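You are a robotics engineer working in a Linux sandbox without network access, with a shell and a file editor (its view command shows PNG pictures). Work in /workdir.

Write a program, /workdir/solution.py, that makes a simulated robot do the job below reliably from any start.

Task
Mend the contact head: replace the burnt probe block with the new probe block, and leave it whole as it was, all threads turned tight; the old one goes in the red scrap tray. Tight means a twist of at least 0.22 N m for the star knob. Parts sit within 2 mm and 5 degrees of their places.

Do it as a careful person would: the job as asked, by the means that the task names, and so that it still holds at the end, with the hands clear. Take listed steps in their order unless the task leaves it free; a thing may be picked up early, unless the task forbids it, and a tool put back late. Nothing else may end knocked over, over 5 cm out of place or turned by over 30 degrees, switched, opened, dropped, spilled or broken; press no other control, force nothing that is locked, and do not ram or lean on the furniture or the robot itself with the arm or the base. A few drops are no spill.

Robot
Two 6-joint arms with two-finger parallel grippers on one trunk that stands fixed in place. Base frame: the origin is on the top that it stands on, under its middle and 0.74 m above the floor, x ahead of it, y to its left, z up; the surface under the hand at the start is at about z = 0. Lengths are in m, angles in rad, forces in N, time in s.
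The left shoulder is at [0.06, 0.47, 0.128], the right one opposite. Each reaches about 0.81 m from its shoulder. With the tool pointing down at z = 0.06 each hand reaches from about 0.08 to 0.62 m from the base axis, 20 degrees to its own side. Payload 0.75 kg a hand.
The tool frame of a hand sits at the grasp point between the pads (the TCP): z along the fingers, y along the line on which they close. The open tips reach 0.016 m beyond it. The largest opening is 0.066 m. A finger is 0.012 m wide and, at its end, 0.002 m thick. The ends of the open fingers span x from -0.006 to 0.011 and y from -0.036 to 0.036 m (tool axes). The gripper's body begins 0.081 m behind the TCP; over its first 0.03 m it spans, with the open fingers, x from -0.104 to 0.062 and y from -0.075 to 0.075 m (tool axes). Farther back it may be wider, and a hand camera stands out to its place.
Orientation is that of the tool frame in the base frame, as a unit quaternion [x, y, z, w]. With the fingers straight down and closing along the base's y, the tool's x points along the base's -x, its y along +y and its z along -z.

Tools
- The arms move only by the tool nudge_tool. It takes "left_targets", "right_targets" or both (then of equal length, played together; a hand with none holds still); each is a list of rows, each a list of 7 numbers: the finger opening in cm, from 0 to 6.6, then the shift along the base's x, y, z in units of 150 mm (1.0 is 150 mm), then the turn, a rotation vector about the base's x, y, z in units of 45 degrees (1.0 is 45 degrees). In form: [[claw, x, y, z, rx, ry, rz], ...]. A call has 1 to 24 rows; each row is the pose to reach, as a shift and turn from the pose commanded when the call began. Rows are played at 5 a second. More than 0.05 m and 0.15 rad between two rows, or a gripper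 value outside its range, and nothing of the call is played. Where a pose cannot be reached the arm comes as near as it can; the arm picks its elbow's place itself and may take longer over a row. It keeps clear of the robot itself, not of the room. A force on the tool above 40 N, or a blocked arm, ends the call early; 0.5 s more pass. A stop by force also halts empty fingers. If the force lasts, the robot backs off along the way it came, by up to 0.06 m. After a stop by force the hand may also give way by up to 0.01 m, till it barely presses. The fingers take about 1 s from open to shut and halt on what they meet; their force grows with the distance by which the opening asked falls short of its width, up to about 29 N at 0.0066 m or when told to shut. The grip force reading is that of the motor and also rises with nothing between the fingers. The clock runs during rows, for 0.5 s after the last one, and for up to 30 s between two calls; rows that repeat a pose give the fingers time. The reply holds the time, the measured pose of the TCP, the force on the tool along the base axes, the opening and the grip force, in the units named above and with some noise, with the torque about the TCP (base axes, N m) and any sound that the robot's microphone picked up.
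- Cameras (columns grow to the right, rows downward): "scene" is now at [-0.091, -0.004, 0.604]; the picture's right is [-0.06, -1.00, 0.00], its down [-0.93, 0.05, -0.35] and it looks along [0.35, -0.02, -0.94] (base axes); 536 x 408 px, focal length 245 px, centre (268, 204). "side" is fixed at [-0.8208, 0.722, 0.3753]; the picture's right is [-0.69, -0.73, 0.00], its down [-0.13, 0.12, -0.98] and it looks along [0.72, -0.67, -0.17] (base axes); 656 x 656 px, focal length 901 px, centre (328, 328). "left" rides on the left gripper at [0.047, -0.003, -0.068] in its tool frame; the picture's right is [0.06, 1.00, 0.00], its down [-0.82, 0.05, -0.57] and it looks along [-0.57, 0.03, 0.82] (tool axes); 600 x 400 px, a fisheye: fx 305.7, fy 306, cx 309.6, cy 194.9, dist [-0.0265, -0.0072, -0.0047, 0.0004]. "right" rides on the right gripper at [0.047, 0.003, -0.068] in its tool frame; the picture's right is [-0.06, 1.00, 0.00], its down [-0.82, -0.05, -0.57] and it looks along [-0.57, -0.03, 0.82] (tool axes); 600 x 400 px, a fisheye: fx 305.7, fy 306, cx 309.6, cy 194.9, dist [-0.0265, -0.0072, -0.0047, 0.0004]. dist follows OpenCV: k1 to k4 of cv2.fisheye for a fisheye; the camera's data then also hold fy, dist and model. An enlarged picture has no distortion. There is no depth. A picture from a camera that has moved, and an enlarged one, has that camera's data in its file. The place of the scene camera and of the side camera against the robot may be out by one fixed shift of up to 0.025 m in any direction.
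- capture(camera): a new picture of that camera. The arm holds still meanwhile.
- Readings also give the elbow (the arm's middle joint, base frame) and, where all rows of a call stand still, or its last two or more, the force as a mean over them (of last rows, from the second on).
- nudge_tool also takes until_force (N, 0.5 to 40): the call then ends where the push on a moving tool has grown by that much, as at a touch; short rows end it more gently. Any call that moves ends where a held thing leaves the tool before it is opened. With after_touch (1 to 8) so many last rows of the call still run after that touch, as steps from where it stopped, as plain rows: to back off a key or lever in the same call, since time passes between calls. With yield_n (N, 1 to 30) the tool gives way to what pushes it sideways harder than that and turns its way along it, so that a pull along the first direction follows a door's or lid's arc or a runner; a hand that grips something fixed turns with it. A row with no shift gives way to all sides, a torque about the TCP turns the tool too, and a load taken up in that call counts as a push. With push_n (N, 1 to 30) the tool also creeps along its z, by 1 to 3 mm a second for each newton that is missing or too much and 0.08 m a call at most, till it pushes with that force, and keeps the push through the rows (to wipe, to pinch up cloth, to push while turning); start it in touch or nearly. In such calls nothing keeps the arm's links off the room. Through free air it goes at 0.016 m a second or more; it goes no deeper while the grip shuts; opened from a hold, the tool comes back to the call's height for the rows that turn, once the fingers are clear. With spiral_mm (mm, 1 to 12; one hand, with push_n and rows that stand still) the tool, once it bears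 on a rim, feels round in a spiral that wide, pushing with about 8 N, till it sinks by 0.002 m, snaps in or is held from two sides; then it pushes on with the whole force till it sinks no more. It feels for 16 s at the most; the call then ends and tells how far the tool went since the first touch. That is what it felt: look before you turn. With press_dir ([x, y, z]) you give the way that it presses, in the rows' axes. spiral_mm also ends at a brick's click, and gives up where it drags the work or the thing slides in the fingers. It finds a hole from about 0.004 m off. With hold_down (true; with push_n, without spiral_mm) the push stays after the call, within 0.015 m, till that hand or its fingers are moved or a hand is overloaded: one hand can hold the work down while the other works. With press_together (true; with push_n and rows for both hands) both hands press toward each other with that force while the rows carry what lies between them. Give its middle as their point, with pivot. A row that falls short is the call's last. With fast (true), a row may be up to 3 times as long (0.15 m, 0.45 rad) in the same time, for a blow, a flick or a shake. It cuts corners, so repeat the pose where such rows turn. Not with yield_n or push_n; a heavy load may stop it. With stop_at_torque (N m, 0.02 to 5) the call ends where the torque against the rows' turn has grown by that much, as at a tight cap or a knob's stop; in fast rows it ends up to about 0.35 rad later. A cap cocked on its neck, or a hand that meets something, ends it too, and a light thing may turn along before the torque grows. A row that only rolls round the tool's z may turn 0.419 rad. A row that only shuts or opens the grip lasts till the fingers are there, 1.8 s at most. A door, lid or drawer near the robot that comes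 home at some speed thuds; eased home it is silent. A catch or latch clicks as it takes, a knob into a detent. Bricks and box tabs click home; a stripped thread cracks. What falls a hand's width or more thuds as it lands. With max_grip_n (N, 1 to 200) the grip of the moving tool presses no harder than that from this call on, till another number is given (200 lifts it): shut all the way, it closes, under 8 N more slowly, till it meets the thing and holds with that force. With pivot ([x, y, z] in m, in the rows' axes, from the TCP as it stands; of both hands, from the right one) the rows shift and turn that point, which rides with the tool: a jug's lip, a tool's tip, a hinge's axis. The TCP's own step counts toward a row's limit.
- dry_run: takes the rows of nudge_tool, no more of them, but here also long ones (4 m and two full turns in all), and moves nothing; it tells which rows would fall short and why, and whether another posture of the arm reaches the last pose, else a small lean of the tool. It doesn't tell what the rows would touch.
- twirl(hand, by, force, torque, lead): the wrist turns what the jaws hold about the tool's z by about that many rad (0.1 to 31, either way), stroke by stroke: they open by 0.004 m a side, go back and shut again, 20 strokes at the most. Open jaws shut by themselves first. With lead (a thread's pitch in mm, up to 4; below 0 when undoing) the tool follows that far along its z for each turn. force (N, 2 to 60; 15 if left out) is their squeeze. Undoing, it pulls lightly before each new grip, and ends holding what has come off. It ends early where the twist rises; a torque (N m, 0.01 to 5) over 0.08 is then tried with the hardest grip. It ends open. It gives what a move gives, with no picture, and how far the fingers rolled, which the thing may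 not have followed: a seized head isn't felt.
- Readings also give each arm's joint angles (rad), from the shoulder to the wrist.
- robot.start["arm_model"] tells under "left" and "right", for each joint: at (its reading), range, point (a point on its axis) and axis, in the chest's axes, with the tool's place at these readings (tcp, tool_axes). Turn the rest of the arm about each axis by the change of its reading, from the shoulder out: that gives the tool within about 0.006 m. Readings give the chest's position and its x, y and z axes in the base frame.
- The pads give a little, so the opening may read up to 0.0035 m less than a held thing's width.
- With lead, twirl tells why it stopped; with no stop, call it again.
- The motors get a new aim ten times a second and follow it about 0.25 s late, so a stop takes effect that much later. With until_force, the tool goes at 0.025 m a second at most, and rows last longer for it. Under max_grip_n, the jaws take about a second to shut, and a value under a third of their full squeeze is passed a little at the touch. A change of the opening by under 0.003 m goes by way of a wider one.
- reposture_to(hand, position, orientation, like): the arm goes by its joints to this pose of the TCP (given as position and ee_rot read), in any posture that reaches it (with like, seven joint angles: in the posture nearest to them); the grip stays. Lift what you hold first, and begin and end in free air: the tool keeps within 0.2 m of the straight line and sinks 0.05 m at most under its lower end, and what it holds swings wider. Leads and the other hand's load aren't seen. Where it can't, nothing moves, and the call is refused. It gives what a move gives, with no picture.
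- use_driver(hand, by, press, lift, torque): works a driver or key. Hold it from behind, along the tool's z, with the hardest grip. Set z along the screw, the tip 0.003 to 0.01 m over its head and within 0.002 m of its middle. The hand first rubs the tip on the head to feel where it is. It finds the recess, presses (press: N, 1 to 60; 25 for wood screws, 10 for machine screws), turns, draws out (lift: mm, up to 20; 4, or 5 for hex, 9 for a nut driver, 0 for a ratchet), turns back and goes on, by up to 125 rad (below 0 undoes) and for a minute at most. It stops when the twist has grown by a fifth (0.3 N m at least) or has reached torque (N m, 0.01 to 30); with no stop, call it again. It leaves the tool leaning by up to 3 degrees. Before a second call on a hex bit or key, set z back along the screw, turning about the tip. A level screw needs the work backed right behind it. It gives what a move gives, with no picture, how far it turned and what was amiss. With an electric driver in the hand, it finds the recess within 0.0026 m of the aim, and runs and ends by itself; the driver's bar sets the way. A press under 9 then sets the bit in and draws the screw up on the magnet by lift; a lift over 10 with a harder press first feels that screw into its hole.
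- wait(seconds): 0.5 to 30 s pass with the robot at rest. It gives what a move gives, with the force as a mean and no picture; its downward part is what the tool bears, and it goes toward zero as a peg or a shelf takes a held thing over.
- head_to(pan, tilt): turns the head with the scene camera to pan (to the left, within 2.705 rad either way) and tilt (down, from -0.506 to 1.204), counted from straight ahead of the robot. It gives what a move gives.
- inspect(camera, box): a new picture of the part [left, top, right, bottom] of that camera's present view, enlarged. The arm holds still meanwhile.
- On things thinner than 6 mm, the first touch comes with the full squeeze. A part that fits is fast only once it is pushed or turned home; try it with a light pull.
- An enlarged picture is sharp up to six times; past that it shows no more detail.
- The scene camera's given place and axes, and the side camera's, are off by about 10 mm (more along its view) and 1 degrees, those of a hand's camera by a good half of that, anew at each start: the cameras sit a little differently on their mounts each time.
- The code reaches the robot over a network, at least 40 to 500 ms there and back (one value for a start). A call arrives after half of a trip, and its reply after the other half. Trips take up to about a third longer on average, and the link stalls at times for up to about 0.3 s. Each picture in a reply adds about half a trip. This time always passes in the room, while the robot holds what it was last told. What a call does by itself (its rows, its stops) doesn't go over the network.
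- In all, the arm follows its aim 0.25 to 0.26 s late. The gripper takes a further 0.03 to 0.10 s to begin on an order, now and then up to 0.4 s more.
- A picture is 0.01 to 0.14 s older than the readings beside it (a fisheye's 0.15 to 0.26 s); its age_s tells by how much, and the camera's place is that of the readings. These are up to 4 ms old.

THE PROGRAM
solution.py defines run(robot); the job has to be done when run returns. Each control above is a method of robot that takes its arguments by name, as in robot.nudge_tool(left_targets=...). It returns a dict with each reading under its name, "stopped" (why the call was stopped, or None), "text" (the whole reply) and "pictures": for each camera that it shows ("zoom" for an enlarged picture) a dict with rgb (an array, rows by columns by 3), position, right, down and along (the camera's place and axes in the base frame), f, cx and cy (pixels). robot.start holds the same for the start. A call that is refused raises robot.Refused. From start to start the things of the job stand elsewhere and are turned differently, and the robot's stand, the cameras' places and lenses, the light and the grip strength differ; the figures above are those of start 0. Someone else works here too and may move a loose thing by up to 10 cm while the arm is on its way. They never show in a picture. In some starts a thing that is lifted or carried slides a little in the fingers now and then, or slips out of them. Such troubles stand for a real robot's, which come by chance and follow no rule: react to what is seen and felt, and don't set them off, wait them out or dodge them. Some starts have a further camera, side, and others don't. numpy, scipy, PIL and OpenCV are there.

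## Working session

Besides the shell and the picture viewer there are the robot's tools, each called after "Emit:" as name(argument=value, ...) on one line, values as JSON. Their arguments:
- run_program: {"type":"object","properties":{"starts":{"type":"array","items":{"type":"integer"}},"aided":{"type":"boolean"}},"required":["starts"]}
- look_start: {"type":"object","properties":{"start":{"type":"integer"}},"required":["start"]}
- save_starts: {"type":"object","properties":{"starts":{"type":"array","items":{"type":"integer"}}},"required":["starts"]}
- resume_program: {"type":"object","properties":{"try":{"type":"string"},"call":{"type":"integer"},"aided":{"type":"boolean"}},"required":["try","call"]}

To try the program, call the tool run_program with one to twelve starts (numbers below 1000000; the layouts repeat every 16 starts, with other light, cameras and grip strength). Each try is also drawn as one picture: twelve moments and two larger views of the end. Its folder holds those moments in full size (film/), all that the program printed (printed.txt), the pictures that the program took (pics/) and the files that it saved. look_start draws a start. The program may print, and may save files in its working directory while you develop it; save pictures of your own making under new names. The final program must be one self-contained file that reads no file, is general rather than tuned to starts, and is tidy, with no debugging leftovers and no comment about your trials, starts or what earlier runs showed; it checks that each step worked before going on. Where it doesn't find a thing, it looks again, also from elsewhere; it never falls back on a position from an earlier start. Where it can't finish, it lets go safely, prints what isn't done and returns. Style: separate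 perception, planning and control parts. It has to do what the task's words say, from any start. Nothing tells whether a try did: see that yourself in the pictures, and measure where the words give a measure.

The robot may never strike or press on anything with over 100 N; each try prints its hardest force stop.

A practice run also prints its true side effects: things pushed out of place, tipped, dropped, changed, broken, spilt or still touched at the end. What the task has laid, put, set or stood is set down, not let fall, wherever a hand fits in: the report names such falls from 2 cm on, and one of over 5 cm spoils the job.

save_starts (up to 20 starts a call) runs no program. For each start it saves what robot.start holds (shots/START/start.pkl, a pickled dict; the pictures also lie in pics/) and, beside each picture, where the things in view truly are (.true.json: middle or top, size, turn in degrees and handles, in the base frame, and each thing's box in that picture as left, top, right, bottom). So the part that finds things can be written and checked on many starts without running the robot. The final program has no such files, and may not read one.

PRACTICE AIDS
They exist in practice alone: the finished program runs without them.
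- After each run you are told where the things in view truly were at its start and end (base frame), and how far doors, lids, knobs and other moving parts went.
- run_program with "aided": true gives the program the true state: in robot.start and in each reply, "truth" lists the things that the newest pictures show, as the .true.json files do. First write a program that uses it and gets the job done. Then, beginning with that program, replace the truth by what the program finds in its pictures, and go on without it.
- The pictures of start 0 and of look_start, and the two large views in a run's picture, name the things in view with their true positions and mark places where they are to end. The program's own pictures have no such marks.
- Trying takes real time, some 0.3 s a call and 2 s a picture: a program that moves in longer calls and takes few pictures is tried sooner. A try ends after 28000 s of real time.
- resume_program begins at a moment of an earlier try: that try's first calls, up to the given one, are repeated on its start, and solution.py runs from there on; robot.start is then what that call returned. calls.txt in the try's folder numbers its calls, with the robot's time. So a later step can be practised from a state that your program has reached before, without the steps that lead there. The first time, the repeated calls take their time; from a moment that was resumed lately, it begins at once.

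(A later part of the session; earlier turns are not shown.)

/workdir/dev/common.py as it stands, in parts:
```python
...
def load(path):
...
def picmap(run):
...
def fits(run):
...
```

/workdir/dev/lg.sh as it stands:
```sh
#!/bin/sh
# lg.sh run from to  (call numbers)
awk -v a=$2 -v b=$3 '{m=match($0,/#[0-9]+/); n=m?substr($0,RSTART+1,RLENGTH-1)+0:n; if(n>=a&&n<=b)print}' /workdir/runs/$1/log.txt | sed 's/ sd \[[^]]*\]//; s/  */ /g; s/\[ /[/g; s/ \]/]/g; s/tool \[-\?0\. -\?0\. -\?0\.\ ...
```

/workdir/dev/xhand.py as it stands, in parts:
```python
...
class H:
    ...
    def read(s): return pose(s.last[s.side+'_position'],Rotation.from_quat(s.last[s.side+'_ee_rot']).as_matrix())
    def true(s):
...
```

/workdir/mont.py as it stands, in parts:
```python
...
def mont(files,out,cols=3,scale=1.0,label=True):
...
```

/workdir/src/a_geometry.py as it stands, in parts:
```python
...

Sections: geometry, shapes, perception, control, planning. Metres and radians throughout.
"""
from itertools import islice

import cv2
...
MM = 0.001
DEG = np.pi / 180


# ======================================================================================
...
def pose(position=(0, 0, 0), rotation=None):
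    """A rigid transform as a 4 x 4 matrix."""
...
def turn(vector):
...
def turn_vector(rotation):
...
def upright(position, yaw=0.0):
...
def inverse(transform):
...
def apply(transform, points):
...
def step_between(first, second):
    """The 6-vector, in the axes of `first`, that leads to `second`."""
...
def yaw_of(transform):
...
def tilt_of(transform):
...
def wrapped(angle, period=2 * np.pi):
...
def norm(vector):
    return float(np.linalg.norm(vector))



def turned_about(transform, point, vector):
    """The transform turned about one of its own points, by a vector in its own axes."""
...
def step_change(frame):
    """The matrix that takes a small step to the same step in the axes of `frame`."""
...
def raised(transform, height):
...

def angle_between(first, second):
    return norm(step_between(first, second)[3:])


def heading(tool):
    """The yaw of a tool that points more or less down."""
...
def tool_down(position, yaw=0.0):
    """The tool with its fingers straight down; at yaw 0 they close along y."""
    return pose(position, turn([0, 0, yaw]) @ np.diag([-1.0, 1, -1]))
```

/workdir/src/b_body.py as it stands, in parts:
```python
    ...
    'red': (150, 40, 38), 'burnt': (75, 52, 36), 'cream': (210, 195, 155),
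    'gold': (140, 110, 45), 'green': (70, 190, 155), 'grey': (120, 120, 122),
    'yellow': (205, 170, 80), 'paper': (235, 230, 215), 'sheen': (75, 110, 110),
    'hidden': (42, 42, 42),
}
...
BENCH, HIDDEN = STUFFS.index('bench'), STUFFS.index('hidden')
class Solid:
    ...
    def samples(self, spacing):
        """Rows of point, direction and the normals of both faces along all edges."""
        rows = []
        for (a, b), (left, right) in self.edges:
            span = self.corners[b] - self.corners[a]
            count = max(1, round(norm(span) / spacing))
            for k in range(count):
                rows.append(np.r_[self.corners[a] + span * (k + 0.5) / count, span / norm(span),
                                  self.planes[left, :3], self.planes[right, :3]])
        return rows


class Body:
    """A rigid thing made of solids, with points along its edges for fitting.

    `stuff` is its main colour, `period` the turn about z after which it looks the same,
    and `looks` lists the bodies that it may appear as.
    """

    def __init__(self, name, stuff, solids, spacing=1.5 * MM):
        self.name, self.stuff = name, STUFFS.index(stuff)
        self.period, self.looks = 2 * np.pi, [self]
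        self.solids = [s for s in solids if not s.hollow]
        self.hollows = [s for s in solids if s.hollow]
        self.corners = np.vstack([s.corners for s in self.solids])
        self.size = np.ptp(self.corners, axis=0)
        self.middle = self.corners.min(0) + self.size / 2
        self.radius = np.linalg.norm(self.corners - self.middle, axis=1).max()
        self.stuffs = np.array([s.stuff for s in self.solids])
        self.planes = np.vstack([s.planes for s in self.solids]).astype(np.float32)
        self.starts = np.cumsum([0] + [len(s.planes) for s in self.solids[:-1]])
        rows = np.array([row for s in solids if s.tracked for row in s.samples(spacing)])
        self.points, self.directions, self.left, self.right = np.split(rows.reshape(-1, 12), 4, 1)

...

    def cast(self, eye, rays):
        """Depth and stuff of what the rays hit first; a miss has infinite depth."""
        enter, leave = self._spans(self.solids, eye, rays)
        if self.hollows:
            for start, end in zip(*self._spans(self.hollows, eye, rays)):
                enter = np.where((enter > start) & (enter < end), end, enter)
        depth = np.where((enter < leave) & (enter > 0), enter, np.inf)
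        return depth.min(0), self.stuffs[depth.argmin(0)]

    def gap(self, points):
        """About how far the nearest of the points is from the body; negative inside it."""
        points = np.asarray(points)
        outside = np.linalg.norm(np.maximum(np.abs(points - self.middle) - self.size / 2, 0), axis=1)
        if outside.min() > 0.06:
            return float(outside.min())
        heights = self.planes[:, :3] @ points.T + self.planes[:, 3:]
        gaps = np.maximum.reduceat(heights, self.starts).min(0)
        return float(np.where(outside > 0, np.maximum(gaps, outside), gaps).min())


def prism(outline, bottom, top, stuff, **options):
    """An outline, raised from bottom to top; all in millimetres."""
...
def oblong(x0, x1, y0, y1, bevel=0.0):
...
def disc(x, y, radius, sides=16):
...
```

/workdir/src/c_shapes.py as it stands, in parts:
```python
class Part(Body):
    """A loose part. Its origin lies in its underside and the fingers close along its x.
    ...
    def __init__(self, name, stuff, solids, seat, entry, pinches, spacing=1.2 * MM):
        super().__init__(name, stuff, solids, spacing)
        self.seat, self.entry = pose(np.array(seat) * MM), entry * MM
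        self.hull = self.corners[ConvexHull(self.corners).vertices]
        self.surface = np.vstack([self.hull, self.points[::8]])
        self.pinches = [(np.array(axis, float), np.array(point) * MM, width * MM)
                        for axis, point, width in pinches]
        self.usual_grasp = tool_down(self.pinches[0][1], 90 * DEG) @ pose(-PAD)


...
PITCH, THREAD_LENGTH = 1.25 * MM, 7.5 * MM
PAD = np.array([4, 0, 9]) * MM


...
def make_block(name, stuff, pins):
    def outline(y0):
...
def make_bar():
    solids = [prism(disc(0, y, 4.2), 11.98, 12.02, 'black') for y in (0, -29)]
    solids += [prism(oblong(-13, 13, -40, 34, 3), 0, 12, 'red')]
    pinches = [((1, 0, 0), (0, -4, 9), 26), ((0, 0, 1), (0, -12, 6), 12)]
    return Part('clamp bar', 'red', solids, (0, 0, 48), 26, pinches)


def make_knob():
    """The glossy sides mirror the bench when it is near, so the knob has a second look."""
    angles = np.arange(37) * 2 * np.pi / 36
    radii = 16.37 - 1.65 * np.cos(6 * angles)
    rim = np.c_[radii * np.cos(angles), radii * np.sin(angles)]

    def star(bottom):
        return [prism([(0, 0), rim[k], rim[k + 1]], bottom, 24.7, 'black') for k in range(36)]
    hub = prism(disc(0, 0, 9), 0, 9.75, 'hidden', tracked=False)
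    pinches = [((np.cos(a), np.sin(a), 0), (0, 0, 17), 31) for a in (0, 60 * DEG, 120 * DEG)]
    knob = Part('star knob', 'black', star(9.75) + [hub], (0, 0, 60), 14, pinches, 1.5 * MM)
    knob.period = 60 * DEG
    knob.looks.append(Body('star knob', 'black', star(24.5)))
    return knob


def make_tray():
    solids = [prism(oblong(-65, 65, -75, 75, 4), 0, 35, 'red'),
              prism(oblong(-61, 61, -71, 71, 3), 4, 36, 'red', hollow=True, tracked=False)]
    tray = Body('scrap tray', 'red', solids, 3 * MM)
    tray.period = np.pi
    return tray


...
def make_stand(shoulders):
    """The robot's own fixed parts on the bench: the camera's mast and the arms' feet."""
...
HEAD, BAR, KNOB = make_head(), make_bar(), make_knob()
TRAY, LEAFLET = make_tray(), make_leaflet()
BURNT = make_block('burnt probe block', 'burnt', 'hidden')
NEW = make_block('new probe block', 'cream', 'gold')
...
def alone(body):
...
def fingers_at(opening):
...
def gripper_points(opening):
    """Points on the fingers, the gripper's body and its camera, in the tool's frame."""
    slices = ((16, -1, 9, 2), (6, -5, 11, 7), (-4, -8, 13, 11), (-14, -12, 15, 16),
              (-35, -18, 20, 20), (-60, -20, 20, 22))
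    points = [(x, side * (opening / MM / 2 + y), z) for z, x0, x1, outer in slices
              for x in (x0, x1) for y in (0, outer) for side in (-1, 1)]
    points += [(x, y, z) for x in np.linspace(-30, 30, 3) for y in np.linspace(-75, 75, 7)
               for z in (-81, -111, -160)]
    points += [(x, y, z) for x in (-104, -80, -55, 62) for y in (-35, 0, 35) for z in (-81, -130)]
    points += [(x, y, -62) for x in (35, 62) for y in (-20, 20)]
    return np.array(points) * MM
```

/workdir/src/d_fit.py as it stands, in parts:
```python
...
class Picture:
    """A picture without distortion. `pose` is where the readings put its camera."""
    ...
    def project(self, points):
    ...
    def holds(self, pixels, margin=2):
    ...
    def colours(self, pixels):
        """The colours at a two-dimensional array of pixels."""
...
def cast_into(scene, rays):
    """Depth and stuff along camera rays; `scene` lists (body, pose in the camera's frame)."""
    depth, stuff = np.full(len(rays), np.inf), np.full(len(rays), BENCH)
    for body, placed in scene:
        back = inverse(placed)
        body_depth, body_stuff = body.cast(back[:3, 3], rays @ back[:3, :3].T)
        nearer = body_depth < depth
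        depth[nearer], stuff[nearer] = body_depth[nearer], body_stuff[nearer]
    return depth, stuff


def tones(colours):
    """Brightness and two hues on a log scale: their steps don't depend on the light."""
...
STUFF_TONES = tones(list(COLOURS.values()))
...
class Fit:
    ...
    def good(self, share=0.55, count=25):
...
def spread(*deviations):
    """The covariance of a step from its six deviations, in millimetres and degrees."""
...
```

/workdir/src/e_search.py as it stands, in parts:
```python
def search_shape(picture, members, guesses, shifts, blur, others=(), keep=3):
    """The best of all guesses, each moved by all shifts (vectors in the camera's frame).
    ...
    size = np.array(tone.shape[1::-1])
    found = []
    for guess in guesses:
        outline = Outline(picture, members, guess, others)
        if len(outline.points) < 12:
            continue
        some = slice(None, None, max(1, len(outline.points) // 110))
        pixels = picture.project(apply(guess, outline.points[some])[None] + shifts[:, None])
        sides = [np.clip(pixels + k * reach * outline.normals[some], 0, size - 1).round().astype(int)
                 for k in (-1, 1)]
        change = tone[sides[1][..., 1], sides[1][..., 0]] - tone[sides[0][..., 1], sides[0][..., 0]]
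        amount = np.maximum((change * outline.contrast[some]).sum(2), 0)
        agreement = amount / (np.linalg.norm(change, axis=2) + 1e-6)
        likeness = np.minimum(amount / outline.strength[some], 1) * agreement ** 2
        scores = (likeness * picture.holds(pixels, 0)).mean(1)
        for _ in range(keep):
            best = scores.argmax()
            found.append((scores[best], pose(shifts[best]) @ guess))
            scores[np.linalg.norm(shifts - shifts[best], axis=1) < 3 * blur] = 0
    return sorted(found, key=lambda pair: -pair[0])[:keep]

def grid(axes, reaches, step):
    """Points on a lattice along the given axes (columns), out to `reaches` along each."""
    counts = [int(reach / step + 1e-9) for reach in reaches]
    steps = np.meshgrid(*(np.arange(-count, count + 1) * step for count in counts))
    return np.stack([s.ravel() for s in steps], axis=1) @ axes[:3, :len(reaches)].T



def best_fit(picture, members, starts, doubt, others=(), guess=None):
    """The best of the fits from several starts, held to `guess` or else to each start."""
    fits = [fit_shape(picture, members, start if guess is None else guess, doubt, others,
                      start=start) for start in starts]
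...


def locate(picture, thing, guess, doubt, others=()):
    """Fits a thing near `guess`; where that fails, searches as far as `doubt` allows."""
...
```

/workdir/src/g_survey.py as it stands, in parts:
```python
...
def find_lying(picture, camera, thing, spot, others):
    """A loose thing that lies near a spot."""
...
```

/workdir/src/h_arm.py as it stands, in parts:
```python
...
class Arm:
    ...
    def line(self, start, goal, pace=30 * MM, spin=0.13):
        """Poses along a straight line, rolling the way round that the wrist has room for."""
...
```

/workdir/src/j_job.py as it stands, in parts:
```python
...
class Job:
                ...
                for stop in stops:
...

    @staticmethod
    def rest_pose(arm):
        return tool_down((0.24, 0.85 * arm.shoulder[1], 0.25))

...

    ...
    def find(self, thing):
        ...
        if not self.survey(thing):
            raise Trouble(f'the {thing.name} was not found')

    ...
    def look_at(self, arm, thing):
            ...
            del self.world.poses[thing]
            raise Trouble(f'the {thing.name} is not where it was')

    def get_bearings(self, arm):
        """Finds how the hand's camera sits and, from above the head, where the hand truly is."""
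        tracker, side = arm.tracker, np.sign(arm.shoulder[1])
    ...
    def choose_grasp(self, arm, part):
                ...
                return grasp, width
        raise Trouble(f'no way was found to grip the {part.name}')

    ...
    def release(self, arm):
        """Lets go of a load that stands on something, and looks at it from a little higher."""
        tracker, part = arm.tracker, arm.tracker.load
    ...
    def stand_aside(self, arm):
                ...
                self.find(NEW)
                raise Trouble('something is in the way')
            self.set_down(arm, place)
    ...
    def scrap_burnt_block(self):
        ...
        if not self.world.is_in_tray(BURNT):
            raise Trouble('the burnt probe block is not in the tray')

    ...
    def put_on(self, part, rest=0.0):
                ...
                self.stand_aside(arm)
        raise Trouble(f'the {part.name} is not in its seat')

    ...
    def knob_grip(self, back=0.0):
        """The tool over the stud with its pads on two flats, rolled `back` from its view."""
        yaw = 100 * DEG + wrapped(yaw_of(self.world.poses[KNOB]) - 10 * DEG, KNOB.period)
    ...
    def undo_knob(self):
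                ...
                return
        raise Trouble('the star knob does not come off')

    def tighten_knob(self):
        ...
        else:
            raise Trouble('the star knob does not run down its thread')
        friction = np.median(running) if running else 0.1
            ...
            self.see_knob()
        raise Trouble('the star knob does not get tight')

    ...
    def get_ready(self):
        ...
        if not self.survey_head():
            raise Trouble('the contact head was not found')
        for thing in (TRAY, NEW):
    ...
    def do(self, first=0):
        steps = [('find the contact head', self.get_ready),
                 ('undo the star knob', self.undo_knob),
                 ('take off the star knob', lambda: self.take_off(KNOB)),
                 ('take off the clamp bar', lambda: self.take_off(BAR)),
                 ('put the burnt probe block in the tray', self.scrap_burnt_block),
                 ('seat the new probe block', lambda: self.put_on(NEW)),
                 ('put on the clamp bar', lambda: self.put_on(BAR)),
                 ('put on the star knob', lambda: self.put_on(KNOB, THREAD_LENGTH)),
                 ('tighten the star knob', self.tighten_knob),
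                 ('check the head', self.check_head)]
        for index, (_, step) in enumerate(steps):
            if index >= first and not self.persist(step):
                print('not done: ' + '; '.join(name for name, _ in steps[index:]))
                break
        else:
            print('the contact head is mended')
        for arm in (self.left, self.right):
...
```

View /tmp/m.png

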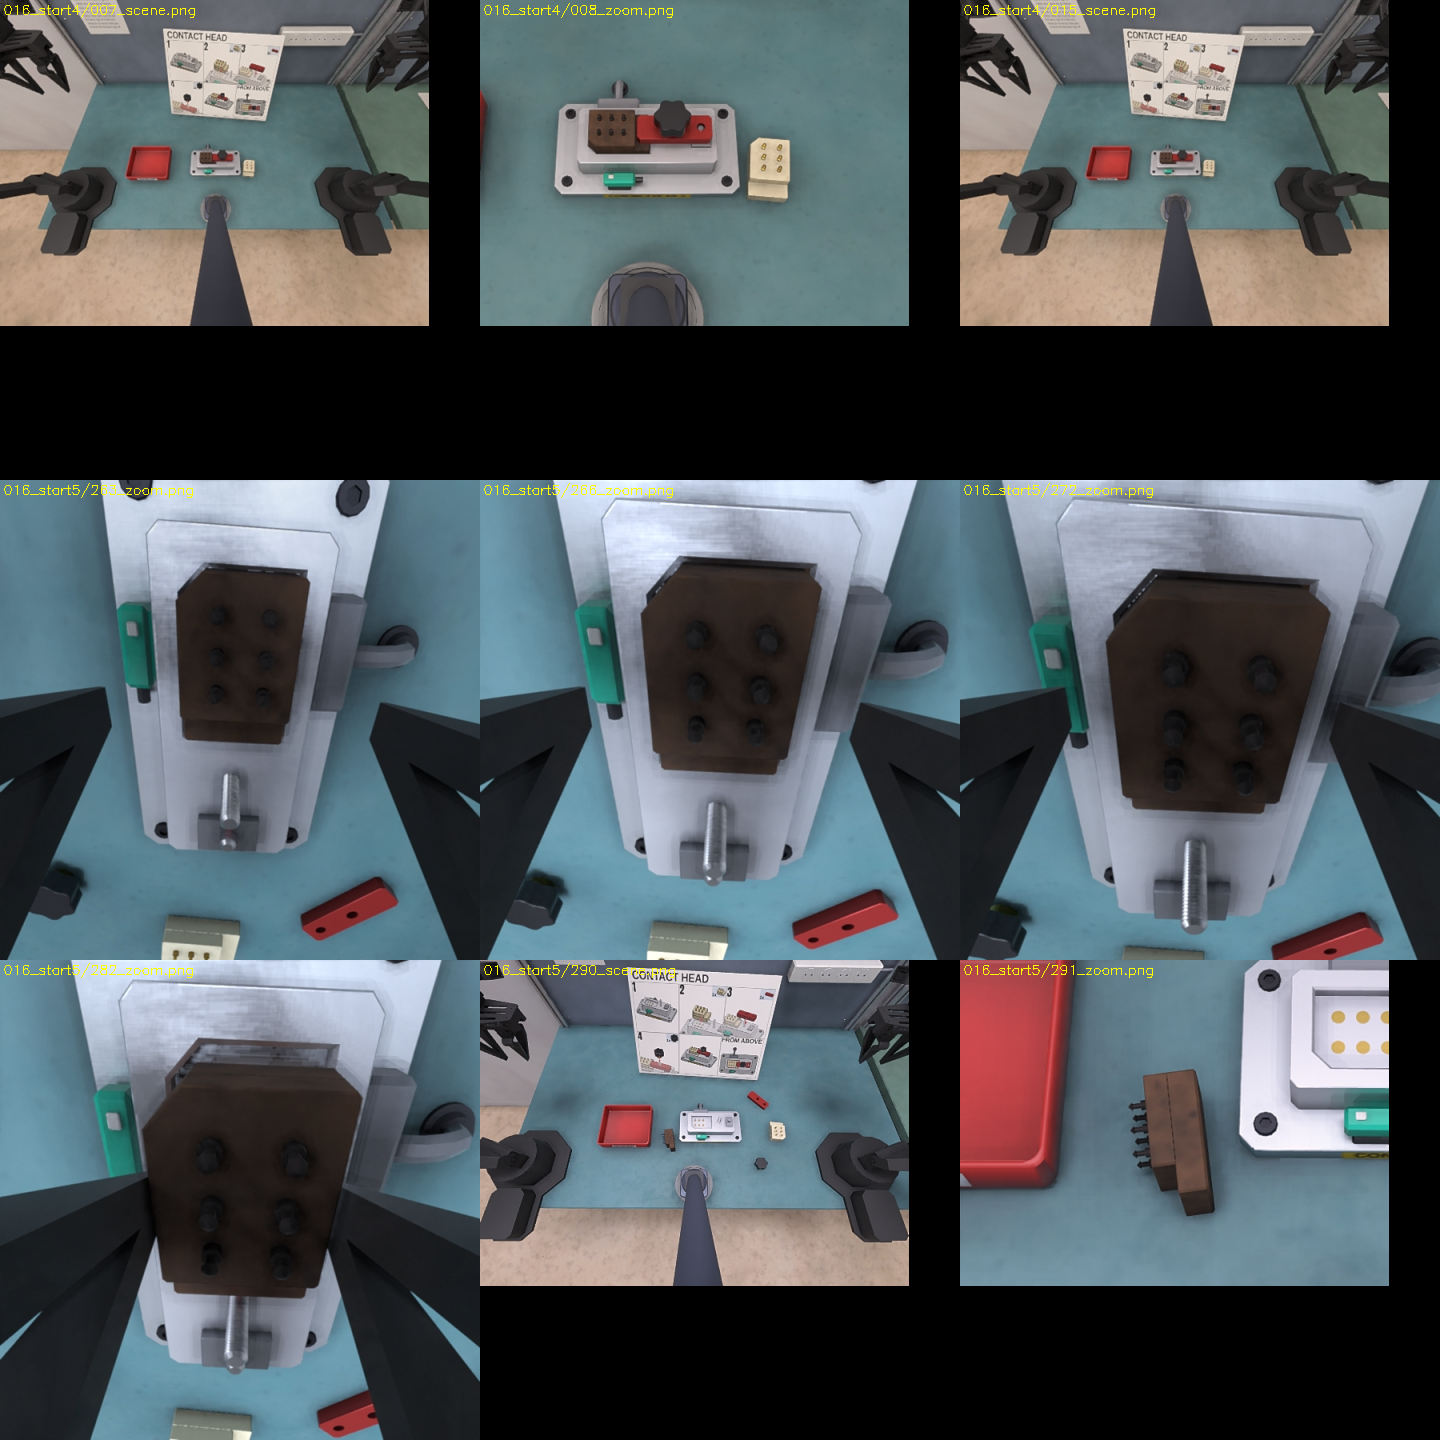

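```bash
cd /workdir && n=$(grep 'TROUBLE' runs/016_start1/log.txt | head -1 | sed 's/.*#\([0-9]*\).*/\1/'); dev/lg.sh 016_start1 $((n-14)) $((n+22)); echo; grep -n "cannot reach" runs/016_start1/log.txt | wc -l; n=$(grep '>> put_on new' runs/016_start1/log.txt | head -1 | sed 's/.*#\([0-9]*\).*/\1/'); dev/lg.sh 016_start1 $n $((n+70)) | grep -v "load True\|sight head"; for s in 0 1 2 3 5; do grep "load True" runs/016_start$s/log.txt | python3 -c "
import sys,re,numpy as np
for l in sys.stdin:
    v=np.array(re.findall(r'-?\d+\.\d*',l.split('change')[1]),float)
    if np.abs(v[:3]).max()>1.8 or np.abs(v[3:]).max()>2.5: print($s,l.strip())
"; done
```

```text
#362 lower=1 [-0.4 57.4 61.8] [0.4 0.1 90.] F[-1.6 -0.2 10.1] T[-0.34 -0.05 -0.12] w39.5 g29 | load [-0.4 0.8 -0.2] [0.2 0.1 -0.] true [130. -22. 51.] y0 t0
 #363 load True 0.89 325 change [0. -0.1 0.] [-0.4 -0.1 -0.1]
 #363 sight head True 1.00 98 tool [0.1 -0.2 0.1] [0. -0.1 0.1] 
#363 >> release t=595 real=723
 #368 sight head True 0.97 222 tool [-0.2 0.5 0.9] [0. 0.1 -0.1] 
 #368 sight new True 0.89 318  at [0. 52.1 34.3] [-0.2 -0.2 -0.] true [130. -22. 51.] y0 t0
#368 SNAP step 6
#368 >> put_on clamp bar t=603 real=733
#368 >> pick clamp bar t=603 real=733
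#375 travel [59.4 -158.6 68.5] [-0.2 0.2 89.9] F[-0.5 0.5 0.8] T[0. 0.04 0.02] w50.7 g0
 #376 sight bar False 0.06 13  at [59.1 -157.3 -0.] [0. -0. -0.3] true [119. -234. 6.] y36 t0
#376 TROUBLE in pick: the clamp bar is not where it was
#376 >> back_off t=614 real=743
#377 SNAP step 6
#377 >> put_on clamp bar t=617 real=746
#377 >> find clamp bar t=617 real=746
#379 travel [111.3 -318. 251.3] [1. 0.3 0.5] F[-0.6 0. -1.2] T[0.01 0.03 0.05] w50.7 g0
 #381 recognise clamp bar 1.00 219 mid [119. -236. 4.] [0. 0. 37.] true [119. -234. 6.] y36 t0
#381 >> pick clamp bar t=621 real=753
#385 travel [-9.7 -161.7 71.7] [-1.2 -0.5 125.6] F[-0.6 -0.8 0.5] T[-0.07 0.08 -0.04] w50.7 g0
 #386 sight bar True 0.86 170 tool [0.9 -1.1 2.2] [0.5 0.2 0.] at [-13.6 -156.4 0.] [-0. -0. 36.8] true [119. -234. 6.] y36 t0
 #389 sight bar True 0.83 164 tool [-0.2 0.2 -1.5] [-0.3 0. 0.] at [-13. -156.5 0.2] [0. 0. 36.8] true [119. -234. 6.] y36 t0
 #394 sight bar True 0.82 163 tool [0.1 0.1 0.1] [0.1 0. -0.] at [-13.3 -156.8 0.1] [0. 0. 36.9] true [119. -234. 6.] y36 t0
#397 shut_on [-9.9 -158.6 17.9] [-0.7 0.1 126.] F[-3.2 0.2 7.9] T[-0.01 0.15 0.08] w25.2 g29

14
 #268 sight burnt True 0.99 182 tool [-0.2 -0.2 -3.3] [0.2 -0.1 -0.] at [-1.3 273.6 0.9] [-0.1 0. -0.2] true [127. 199. 21.] y0 t0
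#268 SNAP step 5
#268 >> put_on new probe block t=476 real=582
#271 travel [113.5 474.4 253.5] [-0.4 -0.2 0.4] F[0.5 -0.1 1.2] T[0. 0.03 0.04] w61.4 g0
#271 >> pick new probe block t=483 real=586
 #272 cannot reach [119.1 -351.2 27.] [0. 0. -48.5]
 #273 cannot reach [120.2 -352.5 26.] [5.1 11.3 -48.4]
 #274 cannot reach [117.8 -349.7 27.6] [-5.1 -11.3 -48.4]
 #275 cannot reach [113.8 -345.2 27.] [0. 0. 131.5]
 #276 cannot reach [112.6 -343.8 26.] [-13.8 6.2 130.9]
 #277 cannot reach [115.1 -346.6 27.6] [13.8 -6.2 130.9]
 #278 cannot reach [118.8 -344.8 16.5] [0. 0. 41.5]
 #279 cannot reach [111.6 -342.7 24.6] [-27.4 12.4 129.1]
 #280 cannot reach [116.4 -348.2 27.8] [27.4 -12.4 129.1]
 #281 cannot reach [120.1 -343.6 15.5] [-4.3 11.5 41.3]
 #282 cannot reach [121.3 -353.6 24.6] [10.2 22.5 -47.8]
 #283 cannot reach [116.4 -348.1 27.8] [-10.2 -22.5 -47.8]
 #284 cannot reach [112.8 -350.1 16.5] [-0. -0. -138.5]
 #285 cannot reach [110.8 -341.8 22.9] [-41. 18.5 126.2]
#289 travel [-5.9 -266.1 72.5] [-8.9 21.7 40.4] F[1.1 0.1 1.4] T[-0.03 0.02 -0.01] w66.1 g0
 #290 sight new True 0.96 262 tool [0.3 -1.1 -1.4] [-0.3 -0.3 0.] at [-13.8 -270.5 -0.] [-0. 0. -138.4] true [116. -343. 17.] y-137 t0
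 #292 sight new True 0.96 247 tool [0.4 0. -0.1] [-0. 0. 0.] at [-14.7 -270.5 -0.] [0. 0. -138.6] true [116. -343. 17.] y-137 t0
 #297 sight new True 0.92 254 tool [-0. -0.1 0.3] [0.2 0.1 0.] at [-14.6 -270.3 -0.1] [0. -0.1 -138.6] true [116. -343. 17.] y-137 t0
#298 shut_on [-7.5 -267.3 16.4] [-9.2 22.7 40.5] F[5.3 -2.5 13.8] T[-0.08 -0.12 0.08] w59.3 g29
#302 lift [-7.4 -265.3 34.9] [-8.7 22.5 40.3] F[0.5 3.2 -3.9] T[0.1 -0.02 -0.04] w59.4 g28 | load [-14.6 -320.1 -15.6] [0.2 0.4 -139.] true [117. -344. 35.] y-137 t6
#303 >> stand_aside t=512 real=621
#305 travel [115.8 -232.8 51.1] [-34.8 13.6 130.3] F[1. 1.6 -1.2] T[0. 0. -0.08] w59.3 g29 | load [121.6 -290.7 1.2] [0.1 -0. -45.4] true [252. -312. 52.] y-45 t1
#306 >> set_down t=518 real=629
#313 lower=1 [114.5 -236.2 15.9] [-35.7 14.4 130.] F[-1.6 -1.4 5.3] T[-0.18 0.21 -0.04] w59.3 g29 | load [120.3 -294.1 -33.8] [-0.2 -0.5 -45.3] true [250. -315. 17.] y-45 t1
#313 >> release t=528 real=638
 #318 sight new True 0.93 249 tool [-0.3 -0. 0.3] [0.6 -0.2 0.] at [120.7 -242.1 -0.] [-0. 0. -45.4] true [250. -315. 17.] y-45 t0
#318 >> pick new probe block t=534 real=645
#323 travel [125.3 -233.2 81.4] [0.6 -0.4 45.4] F[0.9 1.3 0.3] T[-0.05 0.02 0.03] w66.3 g0
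 #324 sight new True 0.96 325 tool [0.1 -0. -0.3] [-0.6 0.8 -0.] at [120.6 -242. -0.] [0. -0. -45.3] true [250. -315. 17.] y-45 t0
 #327 sight new True 0.97 351 tool [-0.1 -0.1 -0.4] [0.1 -0. 0.] at [120.7 -241.9 0.] [-0. -0. -45.5] true [250. -315. 17.] y-45 t0
 #332 sight new True 0.94 345 tool [0.1 0. 0.2] [0.1 -0.1 -0.] at [120.4 -242.1 -0.] [-0.1 -0. -45.4] true [250. -315. 17.] y-45 t0
#333 shut_on [122.9 -238. 27.7] [-0.2 -0. 44.4] F[0. -1.6 2.8] T[0.12 -0.02 0.04] w39.5 g29
#337 lift [122.7 -238.5 45.8] [-0.2 -0.2 44.5] F[0.1 -0.8 -2.5] T[0.03 -0.01 -0.01] w39.5 g29 | load [120.3 -294.6 -15.9] [-0. -0.1 -45.2] true [250. -315. 35.] y-45 t0
#338 >> insert t=561 real=676
1 #303 load True 0.93 242 change [-0.6  2.5 -0.2] [-0.2  5.7  0.5]
2 #262 load True 0.95 188 change [-0.  -1.1 -2.3] [ 1.4 -0.1 -0.7]
5 #206 load True 0.94 189 change [-0.  -0.  -2.4] [ 0.1  0.  -0.3]
5 #248 load True 0.92 180 change [ 1.  -1.9 -1.3] [ 4.  -1.3  1.4]
```

```bash
cd /workdir
python3 - <<'E'
exec(open('/workdir/dev/common.py').read())
import cProfile,pstats
m=picmap('016_start5'); F=fits('016_start5')
f=[f for f in F if f['n']==257][0]; pic=load(m[257]); cam=f['camera']
spot=apply(cam@f['placed'],BURNT.middle)
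pr=cProfile.Profile(); pr.enable()
r=find_lying(pic,cam,BURNT,spot,f['O']); pr.disable()
pstats.Stats(pr).sort_stats('cumtime').print_stats(12)
E
```

```text
         112129 function calls in 3.935 seconds

   Ordered by: cumulative time
   List reduced from 182 to 12 due to restriction <12>

   ncalls  tottime  percall  cumtime  percall filename:lineno(function)
        1    0.000    0.000    3.935    3.935 /workdir/src/g_survey.py:77(find_lying)
        1    0.001    0.001    3.933    3.933 /workdir/src/g_survey.py:47(recognise)
       94    0.053    0.001    3.300    0.035 /workdir/src/d_fit.py:63(__init__)
       94    0.071    0.001    3.190    0.034 /workdir/src/d_fit.py:35(cast_into)
      658    0.084    0.000    3.083    0.005 /workdir/src/b_body.py:81(cast)
      846    1.075    0.001    2.929    0.003 /workdir/src/b_body.py:69(_spans)
        2    0.000    0.000    2.769    1.384 /workdir/src/e_search.py:41(best_fit)
       14    0.027    0.002    2.769    0.198 /workdir/src/d_fit.py:149(fit_shape)
     1692    1.765    0.001    1.765    0.001 {method 'reduceat' of 'numpy.ufunc' objects}
        1    0.159    0.159    1.162    1.162 /workdir/src/e_search.py:2(search_shape)
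       70    0.013    0.000    0.152    0.002 /workdir/src/d_fit.py:116(find)
     2493    0.134    0.000    0.134    0.000 {method 'reduce' of 'numpy.ufunc' objects}
```

```bash
cd /workdir && python3 - <<'E'
exec(open('/workdir/dev/common.py').read())
import os
ims=[]
for s in range(16):
    f=f'shots/{s}/pics/000_side.png'
    if os.path.exists(f):
        j=json.load(open(f[:-4]+'.true.json')); j=j if isinstance(j,list) else j.get('things',j)
        k=[t for t in j if t['name']=='star knob']
        if k:
            b=k[0]['box']; c=(int((b[0]+b[2])/2),int((b[1]+b[3])/2)); im=cv2.imread(f)
            ims.append(cv2.resize((255*(im[max(c[1]-35,0):c[1]+35,max(c[0]-35,0):c[0]+35]/255)**0.6).astype(np.uint8),(350,350),interpolation=cv2.INTER_CUBIC))
mont(ims[:4],'/tmp/m.png',4,1)
E
```

```text
(no output)
```

View /tmp/m.png

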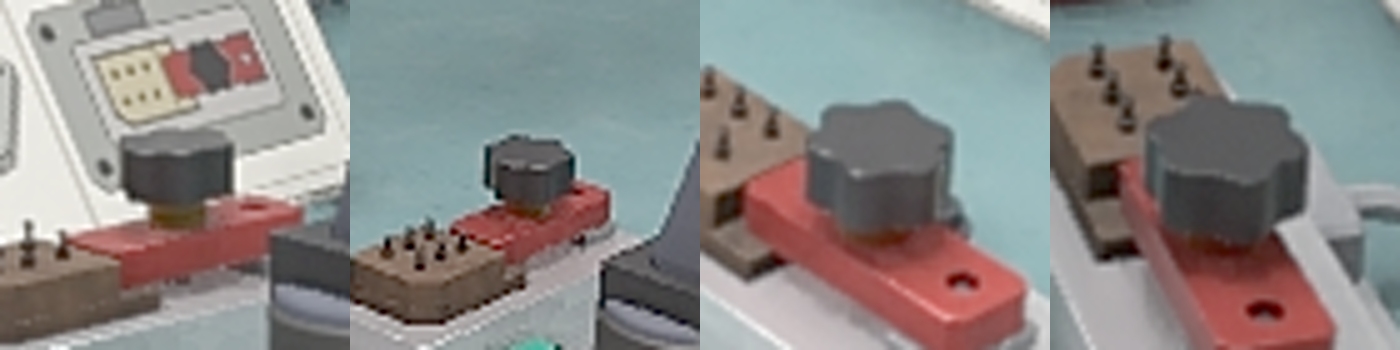

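```bash
cd /workdir && mkdir -p old/src2 && cp src/*.py old/src2/ && python3 - <<'E'
import re
def sub(p,*pairs):
    s=open(p).read()
    for a,b in pairs:
        assert a in s,(p,a[:60])
        s=s.replace(a,b)
    open(p,'w').write(s)

sub('src/a_geometry.py',
("Sections: geometry, shapes, perception, control, planning. Metres and radians throughout.",
 "Sections: geometry, shapes, perception, planning, control, the job. Lengths are in metres\nand angles in radians unless said otherwise."),
("from itertools import islice\n","from collections import namedtuple\nfrom itertools import islice, product\n"),
("DEG = np.pi / 180\n","DEG = np.pi / 180\nUP = np.array([0.0, 0.0, 1.0])\n"),
("    return float(np.linalg.norm(vector))\n\n\n\n","    return float(np.linalg.norm(vector))\n\n\n"),
('''def angle_between(first, second):
    return norm(step_between(first, second)[3:])
''','''def backed(tool, distance):
    """The tool drawn back along its fingers."""
    return tool @ pose((0, 0, -distance))


def turn_onto(first, second):
    """The shortest rotation vector that turns one unit vector onto another."""
    axis = np.cross(first, second)
    angle = np.arctan2(norm(axis), np.dot(first, second))
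    return angle * (axis / norm(axis) if norm(axis) > 1e-9 else np.array([0.0, 1, 0]))


def grid(axes, reaches, step):
    """Points on a lattice along the given axes (columns), out to `reaches` along each."""
    counts = [int(reach / step + 1e-9) for reach in reaches]
    steps = np.meshgrid(*(np.arange(-count, count + 1) * step for count in counts))
    return np.stack([s.ravel() for s in steps], axis=1) @ axes[:3, :len(reaches)].T


def tool_lean(tool):
    return np.pi - tilt_of(tool)
'''),
("    return pose(position, turn([0, 0, yaw]) @ np.diag([-1.0, 1, -1]))\n","    return pose(position, turn([0, 0, yaw]) @ np.diag([-1.0, 1, -1]))\n\n"))

s=open('src/b_body.py').read()
a=s.index("    @staticmethod\n    def _spans"); b=s.index("    def gap(self")
s=s[:a]+'''    def cast(self, eye, rays):
        """Inverse depth and stuff of what the rays hit first; a miss has inverse depth 0."""
        rays = np.ascontiguousarray(rays.T, np.float32)
        enter, leave = np.stack([solid.span(eye, rays) for solid in self.solids], axis=1)
        for hollow in self.hollows:
            start, end = hollow.span(eye, rays)
            enter = np.where((enter < start) & (enter > end), end, enter)
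        nearness = np.where((enter > leave) & np.isfinite(enter), enter, 0)
        return nearness.max(0), self.stuffs[nearness.argmax(0)]

'''+s[b:]
s=s.replace('''        return rows


class Body''','''        return rows

    def span(self, eye, rays):
        """The inverse depths at which rays (columns) enter and leave."""
        height = self.planes[:, :3] @ eye + self.planes[:, 3] + 1e-12
        nearness = np.float32(self.planes[:, :3] / -height[:, None]) @ rays
        return nearness[height > 0].min(0, initial=np.inf), nearness[height < 0].max(0, initial=0)


class Body''')
s=s.replace("'gold': (140, 110, 45), 'green': (70, 190, 155), 'grey': (120, 120, 122),\n    'yellow': (205, 170, 80), 'paper': (235, 230, 215), 'sheen': (75, 110, 110),\n    'hidden': (42, 42, 42),",
 "'gold': (140, 110, 45), 'green': (70, 190, 155), 'yellow': (205, 170, 80),\n    'paper': (235, 230, 215), 'hidden': (42, 42, 42),")
s=s.replace("""    `stuff` is its main colour, `period` the turn about z after which it looks the same,
    and `looks` lists the bodies that it may appear as.
""","""    `stuff` is its main colour, `period` the turn about z after which it looks the same,
    `looks` lists the bodies that it may appear as and `ups` those of its own directions
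    that may point up when it lies about.
""")
s=s.replace("self.period, self.looks = 2 * np.pi, [self]","self.period, self.looks, self.ups = 2 * np.pi, [self], [UP]")
s=s.replace("""        outside = np.linalg.norm(np.maximum(np.abs(points - self.middle) - self.size / 2, 0), axis=1)
""","""        beyond = np.maximum(np.abs(points - self.middle) - self.size / 2, 0)
        outside = np.linalg.norm(beyond, axis=1)
""")
s=s.rstrip('\n')+'\n'
open('src/b_body.py','w').write(s)

sub('src/c_shapes.py',
("""        self.seat, self.entry = pose(np.array(seat) * MM), entry * MM
""","""        self.seat, self.entry = pose(np.array(seat) * MM), entry * MM
        self.ups = [np.array(up) / norm(up) for up in product((1, 0, -1), repeat=3) if any(up)]
"""),
("""    solids = [prism(disc(0, y, 4.2), 11.98, 12.02, 'black') for y in (0, -29)]
    solids += [prism(oblong(-13, 13, -40, 34, 3), 0, 12, 'red')]
    pinches = [((1, 0, 0), (0, -4, 9), 26), ((0, 0, 1), (0, -12, 6), 12)]
    return Part('clamp bar', 'red', solids, (0, 0, 48), 26, pinches)
""","""    \"\"\"Both faces are alike. Its glossy sides may mirror the head, hence a second look.\"\"\"
    def slab(bottom):
        holes = [prism(disc(0, y, 4.2), 11.98, 12.02, 'black') for y in (0, -29)]
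        return holes + [prism(oblong(-13, 13, -40, 34, 3), bottom, 12, 'red')]
    pinches = [((1, 0, 0), (0, -4, 9), 26), ((0, 0, 1), (0, -12, 6), 12)]
    bar = Part('clamp bar', 'red', slab(0), (0, 0, 48), 26, pinches)
    bar.ups = [up for up in bar.ups if up[2] >= 0]
    bar.looks.append(Body(bar.name, 'red', slab(11.8), 1.2 * MM))
    return bar
"""),
("""    hub = prism(disc(0, 0, 9), 0, 9.75, 'hidden', tracked=False)
    pinches = [((np.cos(a), np.sin(a), 0), (0, 0, 17), 31) for a in (0, 60 * DEG, 120 * DEG)]
""","""    hub = prism(disc(0, 0, 9), 0, 9.75, 'gold')
    pinches = [((np.cos(k * 30 * DEG), np.sin(k * 30 * DEG), 0), (0, 0, 17), 31 + 2 * (k % 2))
               for k in range(6)]
"""),
("Body('star knob', 'black', star(24.5))","Body(knob.name, 'black', star(24.5))"),
("make_block('burnt probe block', 'burnt', 'hidden')","make_block('burnt probe block', 'burnt', 'burnt')"),
("for z in (-81, -111, -160)]","for z in (-81, -111, -160)]\n    points += [(x, y, z) for x in (-30, 30) for y in (-30, 30) for z in (-195, -230)]"),
)
s=open('src/c_shapes.py').read(); open('src/c_shapes.py','w').write('\n\n'+s.lstrip('\n'))

sub('src/d_fit.py',
("""    depth, stuff = np.full(len(rays), np.inf), np.full(len(rays), BENCH)
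    for body, placed in scene:
        back = inverse(placed)
        body_depth, body_stuff = body.cast(back[:3, 3], rays @ back[:3, :3].T)
        nearer = body_depth < depth
        depth[nearer], stuff[nearer] = body_depth[nearer], body_stuff[nearer]
    return depth, stuff
""","""    nearness, stuff = np.zeros(len(rays)), np.full(len(rays), BENCH)
    units = rays / np.linalg.norm(rays, axis=1, keepdims=True)
    for body, placed in scene:
        middle, back = apply(placed, body.middle), inverse(placed)
        some = np.flatnonzero(middle @ middle - (units @ middle) ** 2 < body.radius ** 2)
        if len(some):
            body_nearness, body_stuff = body.cast(back[:3, 3], rays[some] @ back[:3, :3].T)
            first = body_nearness > nearness[some]
            nearness[some[first]], stuff[some[first]] = body_nearness[first], body_stuff[first]
    return np.divide(1, nearness, out=np.full(len(rays), np.inf), where=nearness > 0), stuff
"""))
s=open('src/d_fit.py').read(); open('src/d_fit.py','w').write('\n\n'+s.lstrip('\n'))
s=open('src/e_search.py').read()
a=s.index('def grid('); b=s.index('def best_fit')
s='\n\n'+(s[:a]+s[b:]).lstrip('\n')
s=s.replace("""        sides = [np.clip(pixels + k * reach * outline.normals[some], 0, size - 1).round().astype(int)
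                 for k in (-1, 1)]
        change = tone[sides[1][..., 1], sides[1][..., 0]] - tone[sides[0][..., 1], sides[0][..., 0]]
""","""        before, after = (np.clip(pixels + k * reach * outline.normals[some] + 0.5, 0, size - 1)
                         .astype(int) for k in (-1, 1))
        change = tone[after[..., 1], after[..., 0]] - tone[before[..., 1], before[..., 0]]
""")
open('src/e_search.py','w').write(s.rstrip('\n')+'\n')
E
git mv -h >/dev/null 2>&1; rm src/f_track.py src/g_survey.py src/h_arm.py src/i_plan.py src/j_job.py
cat > src/f_find.py <<'E'


# ======================================================================================
# Perception: finding things whose place isn't known
# ======================================================================================

BENCH_CELL = 3 * MM
BENCH_CELLS = np.stack(np.meshgrid(np.arange(-0.07, 0.52, BENCH_CELL),
                                   np.arange(-0.48, 0.48, BENCH_CELL), [0.015]), -1)[:, :, 0]


def bench_tones(picture, camera, points):
    """The tones at a two-dimensional array of points, as if the light were the usual one.

    Also gives which of the points are in the picture.
    """
    seen = apply(inverse(camera), points)
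    pixels = picture.project(seen)
    inside = picture.holds(pixels) & (seen[..., 2] > 0.02)
    tone = tones(picture.colours(np.clip(pixels, -10, 5000)))
    teal = inside & (tone[..., 1] < -0.2)
    if teal.sum() > 30:
        tone = tone + STUFF_TONES[BENCH] - np.median(tone[teal], axis=0)
    return tone, inside


def likely_spots(picture, camera, thing, others, count=3):
    """Places on the bench with a patch of the thing's colour and size, the likeliest first."""
    tone, inside = bench_tones(picture, camera, BENCH_CELLS)
    like = np.exp(-0.5 * (((tone - STUFF_TONES[thing.stuff]) / [0.3, 0.16, 0.16]) ** 2).sum(2))
    like = np.float32(like * inside)
    size = 0.8 * np.sqrt(np.prod(thing.size[:2])) / BENCH_CELL
    score = cv2.GaussianBlur(like, (0, 0), 0.35 * size) - 1.2 * cv2.GaussianBlur(like, (0, 0), size)
    peaks = (score >= cv2.dilate(score, np.ones((int(size) | 1,) * 2))) & (score > 0.05)
    spots = BENCH_CELLS[peaks][np.argsort(-score[peaks])][:30]
    covers = [(body, place) for body, place in others
              if body.stuff in (thing.stuff, LEAFLET.stuff, HIDDEN)]
    return spots[np.isinf(cast_into(covers, apply(inverse(camera), spots))[0])][:count]


def resting(thing, middle, yaw, side=np.eye(3)):
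    """The thing lying on the bench, rolled by `side`, with its middle over a point."""
    place = pose(rotation=turn([0, 0, yaw]) @ side)
    place[:2, 3] = np.asarray(middle)[:2] - apply(place, thing.middle)[:2]
    place[2, 3] = -apply(place, thing.corners)[:, 2].min()
    return place


def recognise(picture, camera, members, places, reach, blur, doubt, others):
    """Searches round the given poses in the base frame, and gives the best fit."""
    back = inverse(camera)
    found = search_shape(picture, members, [back @ place for place in places],
                         grid(back, (reach, reach), blur), blur, others, keep=6)
    starts = [start for _, start in found]
    thing = members[0][0]
    if starts and thing.period > np.pi and thing is not LEAFLET:
        starts.append(turned_about(starts[0], thing.middle, (0, 0, np.pi)))
    fit = best_fit(picture, members, starts, doubt, others)
    if fit.good(0.3) and not fit.good(0.85):
        starts = [pose(shift) @ fit.placed for shift in grid(back, (1.5 * blur,) * 2, 1.5 * blur)]
        fit = best_fit(picture, members, starts, doubt, others)
    return fit


def find_head(picture, spot):
    """The assembled head near a spot, by a camera whose own pose is only roughly known."""
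    members = alone(HEAD) + [(part, part.seat) for part in (BURNT, BAR, KNOB)]
    places = [resting(HEAD, spot, yaw * DEG) for yaw in range(0, 360, 10)]
    return recognise(picture, picture.pose, members, places, 80 * MM, 5 * MM,
                     spread(20, 20, 20, 1, 1, 10), ())


def find_leaflet(picture):
    places = [upright((0.36, 0, 0), yaw * DEG) for yaw in range(-36, 37, 6)]
    return recognise(picture, picture.pose, alone(LEAFLET), places, 0.3, 12 * MM,
                     spread(20, 20, 15, 1, 1, 6), ())


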